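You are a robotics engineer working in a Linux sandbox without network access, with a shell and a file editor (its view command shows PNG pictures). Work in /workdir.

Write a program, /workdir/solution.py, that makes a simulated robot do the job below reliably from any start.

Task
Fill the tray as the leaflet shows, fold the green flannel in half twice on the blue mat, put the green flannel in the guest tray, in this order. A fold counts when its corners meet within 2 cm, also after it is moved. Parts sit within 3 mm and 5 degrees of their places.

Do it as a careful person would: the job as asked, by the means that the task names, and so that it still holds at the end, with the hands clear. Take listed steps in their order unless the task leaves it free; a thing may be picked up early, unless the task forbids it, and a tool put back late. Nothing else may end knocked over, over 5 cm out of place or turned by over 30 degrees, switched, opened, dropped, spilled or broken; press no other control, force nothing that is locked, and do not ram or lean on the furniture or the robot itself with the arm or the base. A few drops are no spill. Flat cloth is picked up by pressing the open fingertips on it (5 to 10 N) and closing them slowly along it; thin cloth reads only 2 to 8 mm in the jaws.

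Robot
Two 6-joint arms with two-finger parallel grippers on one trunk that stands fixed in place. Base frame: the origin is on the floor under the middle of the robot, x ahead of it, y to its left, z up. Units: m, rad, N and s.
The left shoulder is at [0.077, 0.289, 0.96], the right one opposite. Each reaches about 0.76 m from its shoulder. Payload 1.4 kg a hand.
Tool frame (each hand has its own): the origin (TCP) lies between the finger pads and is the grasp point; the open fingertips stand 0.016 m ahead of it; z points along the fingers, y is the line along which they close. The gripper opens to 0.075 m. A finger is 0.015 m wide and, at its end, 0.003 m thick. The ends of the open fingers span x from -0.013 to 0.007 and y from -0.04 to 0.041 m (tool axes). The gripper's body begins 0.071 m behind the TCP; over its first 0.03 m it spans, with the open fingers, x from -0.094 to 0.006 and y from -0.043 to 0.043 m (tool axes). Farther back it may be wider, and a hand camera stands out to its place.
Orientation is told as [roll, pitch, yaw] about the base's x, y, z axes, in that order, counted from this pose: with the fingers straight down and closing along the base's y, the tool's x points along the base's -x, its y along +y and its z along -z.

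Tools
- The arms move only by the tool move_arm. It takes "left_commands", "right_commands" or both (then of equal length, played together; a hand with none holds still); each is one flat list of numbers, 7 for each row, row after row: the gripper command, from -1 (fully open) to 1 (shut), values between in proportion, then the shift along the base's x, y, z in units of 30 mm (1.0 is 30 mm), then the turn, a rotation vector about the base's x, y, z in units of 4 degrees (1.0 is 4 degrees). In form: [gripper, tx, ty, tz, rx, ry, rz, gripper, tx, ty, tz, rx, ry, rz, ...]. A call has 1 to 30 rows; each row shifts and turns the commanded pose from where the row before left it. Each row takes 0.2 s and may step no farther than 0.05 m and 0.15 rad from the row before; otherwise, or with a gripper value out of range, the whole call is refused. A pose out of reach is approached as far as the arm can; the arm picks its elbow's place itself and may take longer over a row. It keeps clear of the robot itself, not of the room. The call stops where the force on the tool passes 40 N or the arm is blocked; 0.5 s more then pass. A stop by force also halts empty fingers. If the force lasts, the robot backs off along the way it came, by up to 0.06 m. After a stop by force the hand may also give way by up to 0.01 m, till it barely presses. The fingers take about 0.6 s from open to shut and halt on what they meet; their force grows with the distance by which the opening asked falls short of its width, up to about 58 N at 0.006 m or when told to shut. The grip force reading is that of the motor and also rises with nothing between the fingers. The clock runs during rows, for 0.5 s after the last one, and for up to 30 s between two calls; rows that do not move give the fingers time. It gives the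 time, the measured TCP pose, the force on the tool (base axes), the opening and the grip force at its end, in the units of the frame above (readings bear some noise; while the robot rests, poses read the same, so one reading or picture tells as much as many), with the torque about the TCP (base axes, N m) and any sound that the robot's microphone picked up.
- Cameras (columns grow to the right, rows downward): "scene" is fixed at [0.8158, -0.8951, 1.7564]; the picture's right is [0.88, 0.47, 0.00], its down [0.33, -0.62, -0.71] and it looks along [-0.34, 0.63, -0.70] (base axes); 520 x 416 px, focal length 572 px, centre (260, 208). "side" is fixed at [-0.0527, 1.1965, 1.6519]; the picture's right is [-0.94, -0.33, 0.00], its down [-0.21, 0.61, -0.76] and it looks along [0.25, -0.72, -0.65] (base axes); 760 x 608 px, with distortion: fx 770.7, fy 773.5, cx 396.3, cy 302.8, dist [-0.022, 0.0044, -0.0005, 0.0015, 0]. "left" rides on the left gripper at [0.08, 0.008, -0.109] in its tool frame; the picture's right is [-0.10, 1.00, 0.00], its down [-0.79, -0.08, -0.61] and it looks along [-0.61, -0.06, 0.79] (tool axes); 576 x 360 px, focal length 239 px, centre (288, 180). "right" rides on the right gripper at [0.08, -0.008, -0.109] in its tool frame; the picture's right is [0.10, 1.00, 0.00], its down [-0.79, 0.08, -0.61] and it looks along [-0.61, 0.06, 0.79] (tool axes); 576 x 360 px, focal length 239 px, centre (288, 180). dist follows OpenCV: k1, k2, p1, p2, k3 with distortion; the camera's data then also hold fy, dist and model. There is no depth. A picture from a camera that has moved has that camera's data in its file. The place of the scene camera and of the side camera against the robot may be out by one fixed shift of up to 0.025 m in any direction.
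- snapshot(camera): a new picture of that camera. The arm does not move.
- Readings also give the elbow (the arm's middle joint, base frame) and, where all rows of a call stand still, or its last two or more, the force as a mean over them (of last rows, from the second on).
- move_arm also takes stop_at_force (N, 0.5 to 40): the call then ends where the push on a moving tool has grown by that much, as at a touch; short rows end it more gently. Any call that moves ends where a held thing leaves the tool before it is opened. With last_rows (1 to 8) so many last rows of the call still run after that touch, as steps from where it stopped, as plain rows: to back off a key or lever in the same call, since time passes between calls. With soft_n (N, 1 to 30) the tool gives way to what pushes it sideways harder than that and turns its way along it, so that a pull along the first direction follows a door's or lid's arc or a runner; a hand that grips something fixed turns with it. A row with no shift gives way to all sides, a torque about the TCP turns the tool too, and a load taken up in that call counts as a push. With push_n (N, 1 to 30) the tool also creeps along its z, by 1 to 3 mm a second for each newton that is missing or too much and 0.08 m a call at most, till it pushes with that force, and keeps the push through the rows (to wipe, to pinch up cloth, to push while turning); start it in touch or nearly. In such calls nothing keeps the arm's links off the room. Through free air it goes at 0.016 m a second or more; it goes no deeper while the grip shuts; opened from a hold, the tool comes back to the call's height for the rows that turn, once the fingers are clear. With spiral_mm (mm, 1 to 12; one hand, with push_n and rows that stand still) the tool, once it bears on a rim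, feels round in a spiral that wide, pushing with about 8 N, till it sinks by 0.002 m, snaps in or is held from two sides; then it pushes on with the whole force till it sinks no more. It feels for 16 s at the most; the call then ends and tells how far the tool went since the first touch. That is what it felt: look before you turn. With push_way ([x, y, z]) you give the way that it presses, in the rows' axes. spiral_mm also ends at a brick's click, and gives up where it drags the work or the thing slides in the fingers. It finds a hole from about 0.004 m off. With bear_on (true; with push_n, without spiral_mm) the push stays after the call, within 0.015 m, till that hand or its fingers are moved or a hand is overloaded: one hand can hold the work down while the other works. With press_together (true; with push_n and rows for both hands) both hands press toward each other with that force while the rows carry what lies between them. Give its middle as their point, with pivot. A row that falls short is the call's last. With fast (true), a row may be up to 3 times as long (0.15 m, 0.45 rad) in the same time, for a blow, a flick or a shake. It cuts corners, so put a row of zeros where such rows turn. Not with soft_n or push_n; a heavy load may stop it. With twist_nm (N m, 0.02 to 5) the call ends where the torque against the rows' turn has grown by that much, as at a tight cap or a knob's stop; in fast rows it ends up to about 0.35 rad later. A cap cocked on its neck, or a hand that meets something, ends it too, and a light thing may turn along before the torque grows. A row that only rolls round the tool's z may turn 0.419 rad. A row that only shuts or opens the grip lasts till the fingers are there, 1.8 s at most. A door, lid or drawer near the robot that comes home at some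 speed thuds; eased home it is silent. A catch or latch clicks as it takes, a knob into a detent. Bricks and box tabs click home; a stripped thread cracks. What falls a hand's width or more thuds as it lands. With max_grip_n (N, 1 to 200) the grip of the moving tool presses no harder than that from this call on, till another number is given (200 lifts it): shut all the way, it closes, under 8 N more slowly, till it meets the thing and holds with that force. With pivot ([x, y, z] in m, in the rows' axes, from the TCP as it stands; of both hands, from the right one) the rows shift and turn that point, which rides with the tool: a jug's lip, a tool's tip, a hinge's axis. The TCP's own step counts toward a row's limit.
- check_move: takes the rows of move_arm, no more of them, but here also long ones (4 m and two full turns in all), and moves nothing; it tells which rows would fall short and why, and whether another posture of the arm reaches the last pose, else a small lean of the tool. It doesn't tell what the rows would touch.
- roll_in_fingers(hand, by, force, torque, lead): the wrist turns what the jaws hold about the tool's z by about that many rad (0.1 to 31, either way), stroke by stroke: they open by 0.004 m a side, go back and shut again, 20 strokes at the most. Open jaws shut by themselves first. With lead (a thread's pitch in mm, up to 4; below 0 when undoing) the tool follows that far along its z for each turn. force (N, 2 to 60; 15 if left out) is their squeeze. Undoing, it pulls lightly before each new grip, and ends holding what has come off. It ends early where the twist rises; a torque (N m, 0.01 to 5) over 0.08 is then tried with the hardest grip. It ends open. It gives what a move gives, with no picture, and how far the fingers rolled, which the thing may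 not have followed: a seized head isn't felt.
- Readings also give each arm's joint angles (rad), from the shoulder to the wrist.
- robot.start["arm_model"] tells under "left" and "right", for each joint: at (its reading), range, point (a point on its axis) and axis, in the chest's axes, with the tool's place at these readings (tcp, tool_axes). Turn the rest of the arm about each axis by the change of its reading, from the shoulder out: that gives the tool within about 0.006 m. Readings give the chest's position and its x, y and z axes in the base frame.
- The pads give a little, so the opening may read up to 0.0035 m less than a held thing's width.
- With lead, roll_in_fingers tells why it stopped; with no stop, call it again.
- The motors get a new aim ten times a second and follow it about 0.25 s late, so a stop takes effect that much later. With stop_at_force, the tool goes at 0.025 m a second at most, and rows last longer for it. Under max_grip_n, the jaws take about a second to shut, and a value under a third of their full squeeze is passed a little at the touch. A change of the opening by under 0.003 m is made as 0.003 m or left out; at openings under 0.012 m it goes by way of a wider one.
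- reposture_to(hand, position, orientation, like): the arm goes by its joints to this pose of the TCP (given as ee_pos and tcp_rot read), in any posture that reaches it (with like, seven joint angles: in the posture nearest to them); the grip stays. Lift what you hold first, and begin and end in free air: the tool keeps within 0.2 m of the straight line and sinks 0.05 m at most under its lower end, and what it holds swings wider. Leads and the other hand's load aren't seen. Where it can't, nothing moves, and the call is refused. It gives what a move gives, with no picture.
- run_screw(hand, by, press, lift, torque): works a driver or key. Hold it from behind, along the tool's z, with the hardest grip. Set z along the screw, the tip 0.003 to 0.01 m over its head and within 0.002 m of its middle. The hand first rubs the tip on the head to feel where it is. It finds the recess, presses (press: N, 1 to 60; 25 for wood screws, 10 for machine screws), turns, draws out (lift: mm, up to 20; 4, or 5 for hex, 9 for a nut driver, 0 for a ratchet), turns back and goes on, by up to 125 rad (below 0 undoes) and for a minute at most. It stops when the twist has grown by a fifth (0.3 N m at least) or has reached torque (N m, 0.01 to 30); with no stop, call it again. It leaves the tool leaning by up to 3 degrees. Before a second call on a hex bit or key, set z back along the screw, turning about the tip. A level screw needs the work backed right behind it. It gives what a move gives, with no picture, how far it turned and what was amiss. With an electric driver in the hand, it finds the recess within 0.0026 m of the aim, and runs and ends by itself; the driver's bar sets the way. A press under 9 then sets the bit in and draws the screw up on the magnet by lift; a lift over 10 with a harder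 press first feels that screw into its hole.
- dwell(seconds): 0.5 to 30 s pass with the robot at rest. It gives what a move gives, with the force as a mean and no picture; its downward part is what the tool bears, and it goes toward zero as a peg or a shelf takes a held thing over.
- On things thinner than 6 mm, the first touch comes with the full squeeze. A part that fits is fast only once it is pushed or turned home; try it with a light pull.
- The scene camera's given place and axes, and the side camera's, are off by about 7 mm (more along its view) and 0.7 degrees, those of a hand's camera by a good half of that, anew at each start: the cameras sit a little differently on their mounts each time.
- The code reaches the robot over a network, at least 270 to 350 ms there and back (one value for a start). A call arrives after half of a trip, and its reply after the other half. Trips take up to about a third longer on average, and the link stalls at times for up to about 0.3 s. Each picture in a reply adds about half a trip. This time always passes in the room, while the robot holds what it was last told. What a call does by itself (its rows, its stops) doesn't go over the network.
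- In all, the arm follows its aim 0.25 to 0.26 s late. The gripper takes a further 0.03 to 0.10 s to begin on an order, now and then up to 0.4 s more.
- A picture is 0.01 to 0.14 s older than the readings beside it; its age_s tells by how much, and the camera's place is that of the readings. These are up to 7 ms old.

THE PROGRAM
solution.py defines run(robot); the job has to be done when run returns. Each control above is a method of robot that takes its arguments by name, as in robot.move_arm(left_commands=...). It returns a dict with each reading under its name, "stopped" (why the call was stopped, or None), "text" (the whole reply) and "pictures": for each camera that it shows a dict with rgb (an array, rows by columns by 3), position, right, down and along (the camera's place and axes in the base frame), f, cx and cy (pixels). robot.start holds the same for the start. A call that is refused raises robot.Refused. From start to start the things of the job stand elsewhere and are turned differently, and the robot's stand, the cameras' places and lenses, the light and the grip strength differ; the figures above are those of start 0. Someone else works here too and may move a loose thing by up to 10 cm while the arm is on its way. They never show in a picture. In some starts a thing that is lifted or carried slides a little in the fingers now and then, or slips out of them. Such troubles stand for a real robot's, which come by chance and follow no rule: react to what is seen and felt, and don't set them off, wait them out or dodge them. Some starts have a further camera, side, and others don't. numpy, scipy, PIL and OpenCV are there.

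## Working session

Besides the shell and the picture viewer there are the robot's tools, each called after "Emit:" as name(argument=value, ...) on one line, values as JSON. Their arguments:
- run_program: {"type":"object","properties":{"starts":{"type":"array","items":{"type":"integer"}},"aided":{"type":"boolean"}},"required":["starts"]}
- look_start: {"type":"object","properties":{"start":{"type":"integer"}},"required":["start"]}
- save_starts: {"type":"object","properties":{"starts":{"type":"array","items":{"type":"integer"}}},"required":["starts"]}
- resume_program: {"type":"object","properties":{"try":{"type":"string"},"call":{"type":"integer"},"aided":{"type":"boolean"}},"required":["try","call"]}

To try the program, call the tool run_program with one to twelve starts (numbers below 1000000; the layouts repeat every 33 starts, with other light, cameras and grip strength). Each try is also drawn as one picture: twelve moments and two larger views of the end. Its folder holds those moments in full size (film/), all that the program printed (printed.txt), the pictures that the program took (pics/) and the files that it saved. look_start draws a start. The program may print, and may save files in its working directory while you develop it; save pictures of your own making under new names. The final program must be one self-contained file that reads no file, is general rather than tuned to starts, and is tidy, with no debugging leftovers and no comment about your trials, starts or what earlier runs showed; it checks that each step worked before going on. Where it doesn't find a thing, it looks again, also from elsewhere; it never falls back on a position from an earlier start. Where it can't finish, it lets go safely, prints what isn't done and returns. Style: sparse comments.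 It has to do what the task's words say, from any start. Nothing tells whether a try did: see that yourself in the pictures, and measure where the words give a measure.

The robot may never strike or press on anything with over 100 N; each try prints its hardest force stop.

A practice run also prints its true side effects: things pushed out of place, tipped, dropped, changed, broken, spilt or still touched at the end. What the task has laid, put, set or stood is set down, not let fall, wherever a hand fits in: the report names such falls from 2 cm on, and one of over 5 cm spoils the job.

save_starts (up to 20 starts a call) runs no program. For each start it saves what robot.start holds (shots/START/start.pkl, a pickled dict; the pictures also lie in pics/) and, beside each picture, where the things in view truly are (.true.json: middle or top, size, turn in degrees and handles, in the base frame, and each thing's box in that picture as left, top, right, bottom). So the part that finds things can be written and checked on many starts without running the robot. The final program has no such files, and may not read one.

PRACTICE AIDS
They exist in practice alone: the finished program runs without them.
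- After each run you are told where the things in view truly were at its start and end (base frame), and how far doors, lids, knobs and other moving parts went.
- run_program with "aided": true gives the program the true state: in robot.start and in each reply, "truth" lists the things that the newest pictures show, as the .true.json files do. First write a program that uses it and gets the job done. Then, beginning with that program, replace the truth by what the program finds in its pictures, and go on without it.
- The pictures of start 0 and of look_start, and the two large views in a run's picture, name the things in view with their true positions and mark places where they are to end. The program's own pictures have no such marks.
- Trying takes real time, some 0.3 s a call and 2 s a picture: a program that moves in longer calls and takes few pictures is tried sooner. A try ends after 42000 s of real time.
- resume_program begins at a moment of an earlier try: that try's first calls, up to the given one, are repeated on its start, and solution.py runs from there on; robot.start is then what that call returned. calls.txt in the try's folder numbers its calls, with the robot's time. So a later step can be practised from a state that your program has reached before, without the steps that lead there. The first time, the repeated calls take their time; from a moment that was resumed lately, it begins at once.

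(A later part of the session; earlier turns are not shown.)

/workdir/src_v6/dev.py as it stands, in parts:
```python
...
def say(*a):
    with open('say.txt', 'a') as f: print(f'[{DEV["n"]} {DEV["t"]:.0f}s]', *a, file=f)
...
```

```bash
cd /workdir; for s in runs/048_start*; do n=${s##*start}; grep -E 'STATE|TROUBLE' $s/say.txt | sed -E 's/\| T .*//; s/^\[[0-9]+ ([0-9]+)s\]/\1/; s/STATE //; s/quad //; s/Trouble//' | cut -c1-175 | sed "s/^/$n /"; done
```

```text
66 1235 F2 ((17,-6),(-12,37),(-33,30)) z(3,8,26,13) max 62 ((-105,-127),(70,-117),(53,52),(-92,49)) tray (0,0)-90.0
66 2346 TROUBLE ('the flannel does not come to lie open') [fold_twice lay_out] 
68 1172 F2 ((-7,2),(-9,22),(-15,15)) z(7,9,24,15) max 24 ((-52,-129),(110,-109),(94,47),(-62,36)) tray (0,-0)-90.0
68 1242 HOP m>b 38 ((0,2),(22,5),(16,9)) z(11,17,30,21) max 23 ((-91,76),(-72,-80),(90,-68),(72,88)) tray (0,-0)-90.0
68 1256 TROUBLE ('the left hand cannot pinch the flannel where it lies') [move_packet take hover] 
68 1776 F2 ((9,-6),(6,40),(6,42)) z(3,6,66,55) max 48 ((-53,-127),(88,-115),(87,42),(-59,54)) tray (0,-0)-90.0
68 2097 TROUBLE ('the flannel is not in the fingers') [fold_twice lay_out spread pick take] 
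71 1900 TROUBLE ('the flannel does not come to lie open') [fold_twice lay_out] 
71 2040 F2 ((5,-2),(-2,41),(0,25)) z(3,8,44,36) max 44 ((-80,-116),(74,-118),(82,51),(-79,65)) tray (-2,0)-90.0
74 1439 F2 ((7,2),(-5,18),(-9,17)) z(3,9,36,28) max 22 ((-89,-124),(65,-118),(63,43),(-97,40)) tray (0,0)-90.0
74 1501 HOP m>m 38 ((-10,3),(-22,30),(-23,24)) z(3,5,21,9) max 37 ((-90,-90),(85,-79),(76,86),(-80,73)) tray (0,0)-90.0
74 1897 F2 ((8,-6),(11,34),(45,46)) z(3,11,60,14) max 64 ((-112,-119),(44,-120),(51,46),(-106,60)) tray (0,0)-90.0
74 3065 TROUBLE ('the lower half does not lie flat') [fold_twice fold_once] 
79 1243 F2 ((1,-3),(15,9),(16,5)) z(3,9,26,21) max 18 ((-112,-117),(57,-117),(55,41),(-108,46)) tray (0,-0)-90.0
79 1314 HOP m>b 52 ((3,1),(16,-12),(10,-10)) z(11,17,31,26) max 20 ((-89,82),(-78,-84),(93,-69),(72,88)) tray (0,-0)-90.0
79 1331 TROUBLE ('the left hand cannot pinch the flannel where it lies') [move_packet take hover] 
79 1762 F2 ((-10,-1),(27,25),(56,61)) z(4,6,49,14) max 91 ((-129,-118),(24,-127),(40,46),(-117,56)) tray (0,-0)-90.0
79 2063 TROUBLE ('no corner of the flannel came free') [fold_twice lay_out spread take_tail] 
81 1352 TROUBLE ('the lower half does not lie flat') [fold_twice fold_once] 
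81 1534 F2 ((2,1),(7,18),(-15,18)) z(3,9,42,30) max 24 ((-108,-97),(51,-104),(66,52),(-84,67)) tray (0,-0)-90.0
81 1607 HOP m>b 52 ((-6,-1),(14,-18),(10,-1)) z(11,17,35,26) max 26 ((-77,99),(-92,-65),(71,-84),(78,67)) tray (0,-0)-90.0
81 1611 TROUBLE ('the left hand cannot pinch the flannel where it lies') [move_packet take hover] 
81 2149 TROUBLE ('the lower half does not lie flat') [fold_twice fold_once] 
86 1744 F2 ((10,-3),(-6,29),(-12,19)) z(3,8,42,29) max 36 ((-88,-112),(70,-112),(79,48),(-77,60)) tray (2,1)-91.0
86 1823 HOP m>b 52 ((-7,2),(26,5),(15,8)) z(11,16,36,23) max 33 ((-84,95),(-94,-72),(68,-86),(77,78)) tray (2,1)-91.0
86 1837 TROUBLE ('the left hand cannot pinch the flannel where it lies') [move_packet take hover] 
86 2555 F2 ((1,-1),(7,31),(27,44)) z(3,17,46,20) max 52 ((-53,-129),(105,-111),(79,57),(-77,41)) tray (2,1)-91.0
95 1119 F2 ((11,4),(-6,27),(-7,13)) z(3,10,31,9) max 29 ((-110,-102),(54,-106),(52,55),(-104,61)) tray (0,0)-90.0
95 1187 HOP m>b 52 ((-4,-3),(21,4),(7,11)) z(11,19,31,23) max 26 ((-86,88),(-78,-76),(80,-77),(78,83)) tray (0,0)-90.0
95 1202 TROUBLE ('the left hand cannot pinch the flannel where it lies') [move_packet take hover] 
95 1556 TROUBLE ('the flannel is not in the fingers') [fold_twice lay_out spread take_tail pick] 
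95 2351 TROUBLE ('the flannel does not come to lie open') [fold_twice lay_out] 
97 1402 F2 ((2,-8),(-9,32),(-14,38)) z(5,6,31,28) max 49 ((-80,-116),(67,-112),(69,55),(-84,63)) tray (0,-0)-90.0
97 2257 F2 ((-3,-5),(-1,30),(-7,20)) z(3,11,31,23) max 35 ((-104,-105),(60,-106),(68,59),(-92,77)) tray (0,-0)-90.0
```

```bash
cd /workdir; cat > tools/cl.sh <<'E'
#!/bin/bash
# cloth log, compact: cl.sh RUN_startN [width]
sed -n '/FILLED\|\] station/,$p' /workdir/runs/$1/say.txt | grep -vE 'stretched|peek|\] state' | sed -E 's/^\[([0-9]+) ([0-9]+)s\]/\1/; s/\| T \(.*\)\) open/o/; s/; the commanded.*//; s/stopped in //' | cut -c1-${2:-110}
E
chmod +x tools/cl.sh; tools/cl.sh 048_start66 | head -100
```

```text
465 FILLED []
466 station [0.3287 0.1973] [0.2687 0.1453]
474 SURVEY None 212 o 0.22
480 picked (119,233) True o 0.22 | l 3 (-2,-1,8) w8.0
484 kite 373 (-47,64) True True o 0.44 | l 3 (1,2,7) w7.8
491 corner taken o 0.41 | l 3 (2,3,7) w7.8 | r 1 (3,-3,2) w4.8
505 trailed False 633 o 0.49 | r 1 (-3,-1,2) w4.6
511 picked (44,178) True o 0.49 | l 0 (1,-1,2) w3.6 | r 1 (-4,-1,1) w4.6
524 trailed True 803 o 0.67 | r 1 (-4,-0,1) w4.6
529 SURVEY [(32,-14) (0,299)] 803 o 0.67
536 STOP row 9 (right hand): the held thing left the tool
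539 near taken o 0.65 | l 3 (1,9,2) w5.1 | r 2 (2,-14,3) w6.0
547 laid [(354,190) (329,501)] o 0.48 | l 3 (-1,9,3) w5.1 | r 2 (-4,-13,4) w6.0
550 down [(0,3,26) (1,-1,19)] ((-5,-0,-5),(-6,-6,-5)) o 0.47 | l 3 (-3,8,1) w4.9 | r 2 (-3,-12,6) w5.8
560 strip ((25,-19),(175,4),(136,323),(-12,304)) o 0.48
566 end taken o 0.44 | l 0 (-42,23,14) w6.0
570 still corner (351,186) (-2,8) o 0.35 | l 0 (-51,-11,13) w5.6
572 down2 (-2,2,35) 0 o 0.26 | l 0 (-52,-13,-5) w5.4
578 STATE F2 ((17,-6),(-12,37),(-33,30)) z(3,8,26,13) max 62 quad ((-105,-127),(70,-117),(53,52),(-92,49)) tra
594 SURVEY None 279 o 0.27
600 picked top (-10,27) False o 0.24 | l 0 (-3,1,-4) w9.2
604 kite 170 (98,203) True False o 0.26 | l 0 (6,1,-3) w8.7
613 picked (98,203) True o 0.28 | l 1 (42,41,-10) w7.0
617 kite 330 (16,59) True True o 0.52 | l 1 (25,-9,-18) w6.8
624 corner taken o 0.49 | l 1 (37,26,-20) w6.8 | r 3 (3,-21,-5) w3.4
638 trailed False 614 o 0.51 | r 3 (-5,-19,-5) w3.2
644 picked (236,341) True o 0.51 | l 1 (-1,-1,-2) w4.3 | r 3 (-4,-18,-5) w3.2
657 trailed False 496 o 0.42 | r 3 (-4,-19,-5) w3.2
663 picked (23,106) True o 0.41 | l 0 (10,61,20) w6.1 | r 3 (-4,-20,-5) w3.2
676 trailed False 812 o 0.65 | r 3 (-4,-18,-5) w3.2
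682 picked (-27,76) True o 0.65 | l 2 (3,-5,2) w3.7 | r 3 (-4,-18,-4) w3.2
695 trailed False 738 o 0.65 | r 3 (-4,-19,-5) w3.2
701 picked (19,332) True o 0.62 | l 1 (-0,-1,-1) w5.3 | r 3 (-4,-19,-5) w3.2
714 trailed False 391 o 0.32 | r 3 (-5,-19,-5) w3.2
725 SURVEY None 392 o 0.37
731 picked (296,273) True o 0.36 | l 1 (-0,-19,35) w2.7
735 kite 382 (33,-21) False True o 0.46 | l 1 (2,-9,38) w2.6
742 corner taken o 0.45 | l 1 (5,-8,39) w2.6 | r 3 (-3,-0,-0) w6.0
756 trailed False 555 o 0.43 | r 3 (1,1,0) w5.8
762 picked (36,202) True o 0.41 | l 2 (0,0,4) w3.2 | r 3 (1,0,-0) w5.8
775 trailed False 686 o 0.56 | r 3 (1,1,-1) w5.8
781 picked (-17,255) True o 0.54 | l 1 (-0,-2,-1) w5.4 | r 3 (1,0,-1) w5.8
794 trailed False 327 o 0.26 | r 3 (1,0,-1) w5.8
800 picked (295,255) True o 0.24 | l 1 (-1,-12,28) w2.6 | r 3 (2,-0,-1) w5.8
813 trailed False 328 o 0.25 | r 3 (1,0,-1) w5.8
817 STOP row 8 (left hand): the held thing left the tool
820 picked (113,226) True o 0.23 | l 2 (53,-27,-8) w4.3 | r 3 (3,-0,-1) w5.8
833 trailed False 277 o 0.2 | r 3 (2,1,-1) w5.8
845 SURVEY None 288 o 0.25
851 picked (175,267) True o 0.26 | l 1 (6,25,-6) w7.0
855 kite 307 (24,82) True True o 0.38 | l 1 (25,20,-9) w6.5
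864 picked (24,82) True o 0.4 | l 3 (0,2,2) w4.9
868 kite 350 (62,0) False True o 0.76 | l 3 (3,-1,2) w4.9
875 corner taken o 0.74 | l 3 (3,-1,2) w4.9 | r 1 (-30,-7,-9) w3.7
889 trailed False 624 o 0.45 | r 1 (6,-27,-8) w3.7
895 picked (21,160) True o 0.49 | l 0 (2,3,16) w3.4 | r 1 (5,-27,-9) w3.7
908 trailed False 633 o 0.51 | r 1 (9,-24,-6) w3.7
914 picked (-17,244) True o 0.5 | l 3 (-0,-0,0) w4.9 | r 1 (9,-24,-6) w3.7
927 trailed False 338 o 0.24 | r 1 (9,-25,-5) w3.7
940 SURVEY None 296 o 0.29
946 picked (174,-18) False o 0.28 | l 1 (-9,4,-1) w4.4
950 kite 336 (16,50) True True o 0.6 | l 1 (-9,6,-2) w4.4
957 corner taken o 0.56 | l 1 (-8,7,-1) w4.4 | r 3 (2,-10,11) w2.6
971 trailed False 505 o 0.39 | r 3 (-8,-9,8) w2.4
977 picked (24,198) True o 0.4 | l 0 (1,-3,2) w5.1 | r 3 (-8,-9,8) w2.4
990 trailed True 887 o 0.74 | r 3 (-8,-9,8) w2.4
995 TROUBLE Trouble('the flannel does not come to lie open') [fold_twice lay_out] o 0.74
997 cpu 158.65017384799998
```

```bash
cd /workdir; ls; tail -3 net/a.log; ps aux | grep -c train.py; wc -l src/*.py
```

```text
__pycache__
mk.sh
net
pics
runs
shots
solution.py
src
src_v1
src_v2
src_v3
src_v4
src_v5
src_v6
start0
tools
twin
v
2
   135 src/cam.py
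   560 src/cloth.py
    58 src/dev.py
   418 src/fill.py
   242 src/kin.py
   147 src/outline.py
    38 src/p1.py
    32 src/p2.py
   354 src/parts.py
   186 src/plan.py
    25 src/q0.py
     5 src/q1.py
    20 src/q2.py
    13 src/q3.py
   371 src/rig.py
    30 src/setup.py
   278 src/world.py
    16 src/x1.py
    40 src/x2.py
   180 src/x3.py
    18 src/x3b.py
    42 src/x4.py
    25 src/x5.py
    21 src/x6.py
    24 src/x7.py
    45 src/x_base.py
    62 src/y0.py
    43 src/y1.py
    23 src/y2.py
    34 src/y3.py
    35 src/z0.py
    42 src/z1.py
   154 src/z10.py
    49 src/z11.py
    20 src/z2.py
    25 src/z3.py
    40 src/z4.py
    45 src/z5.py
   147 src/z6.py
    24 src/z7.py
    61 src/z8.py
    65 src/z9.py
  4192 total
```

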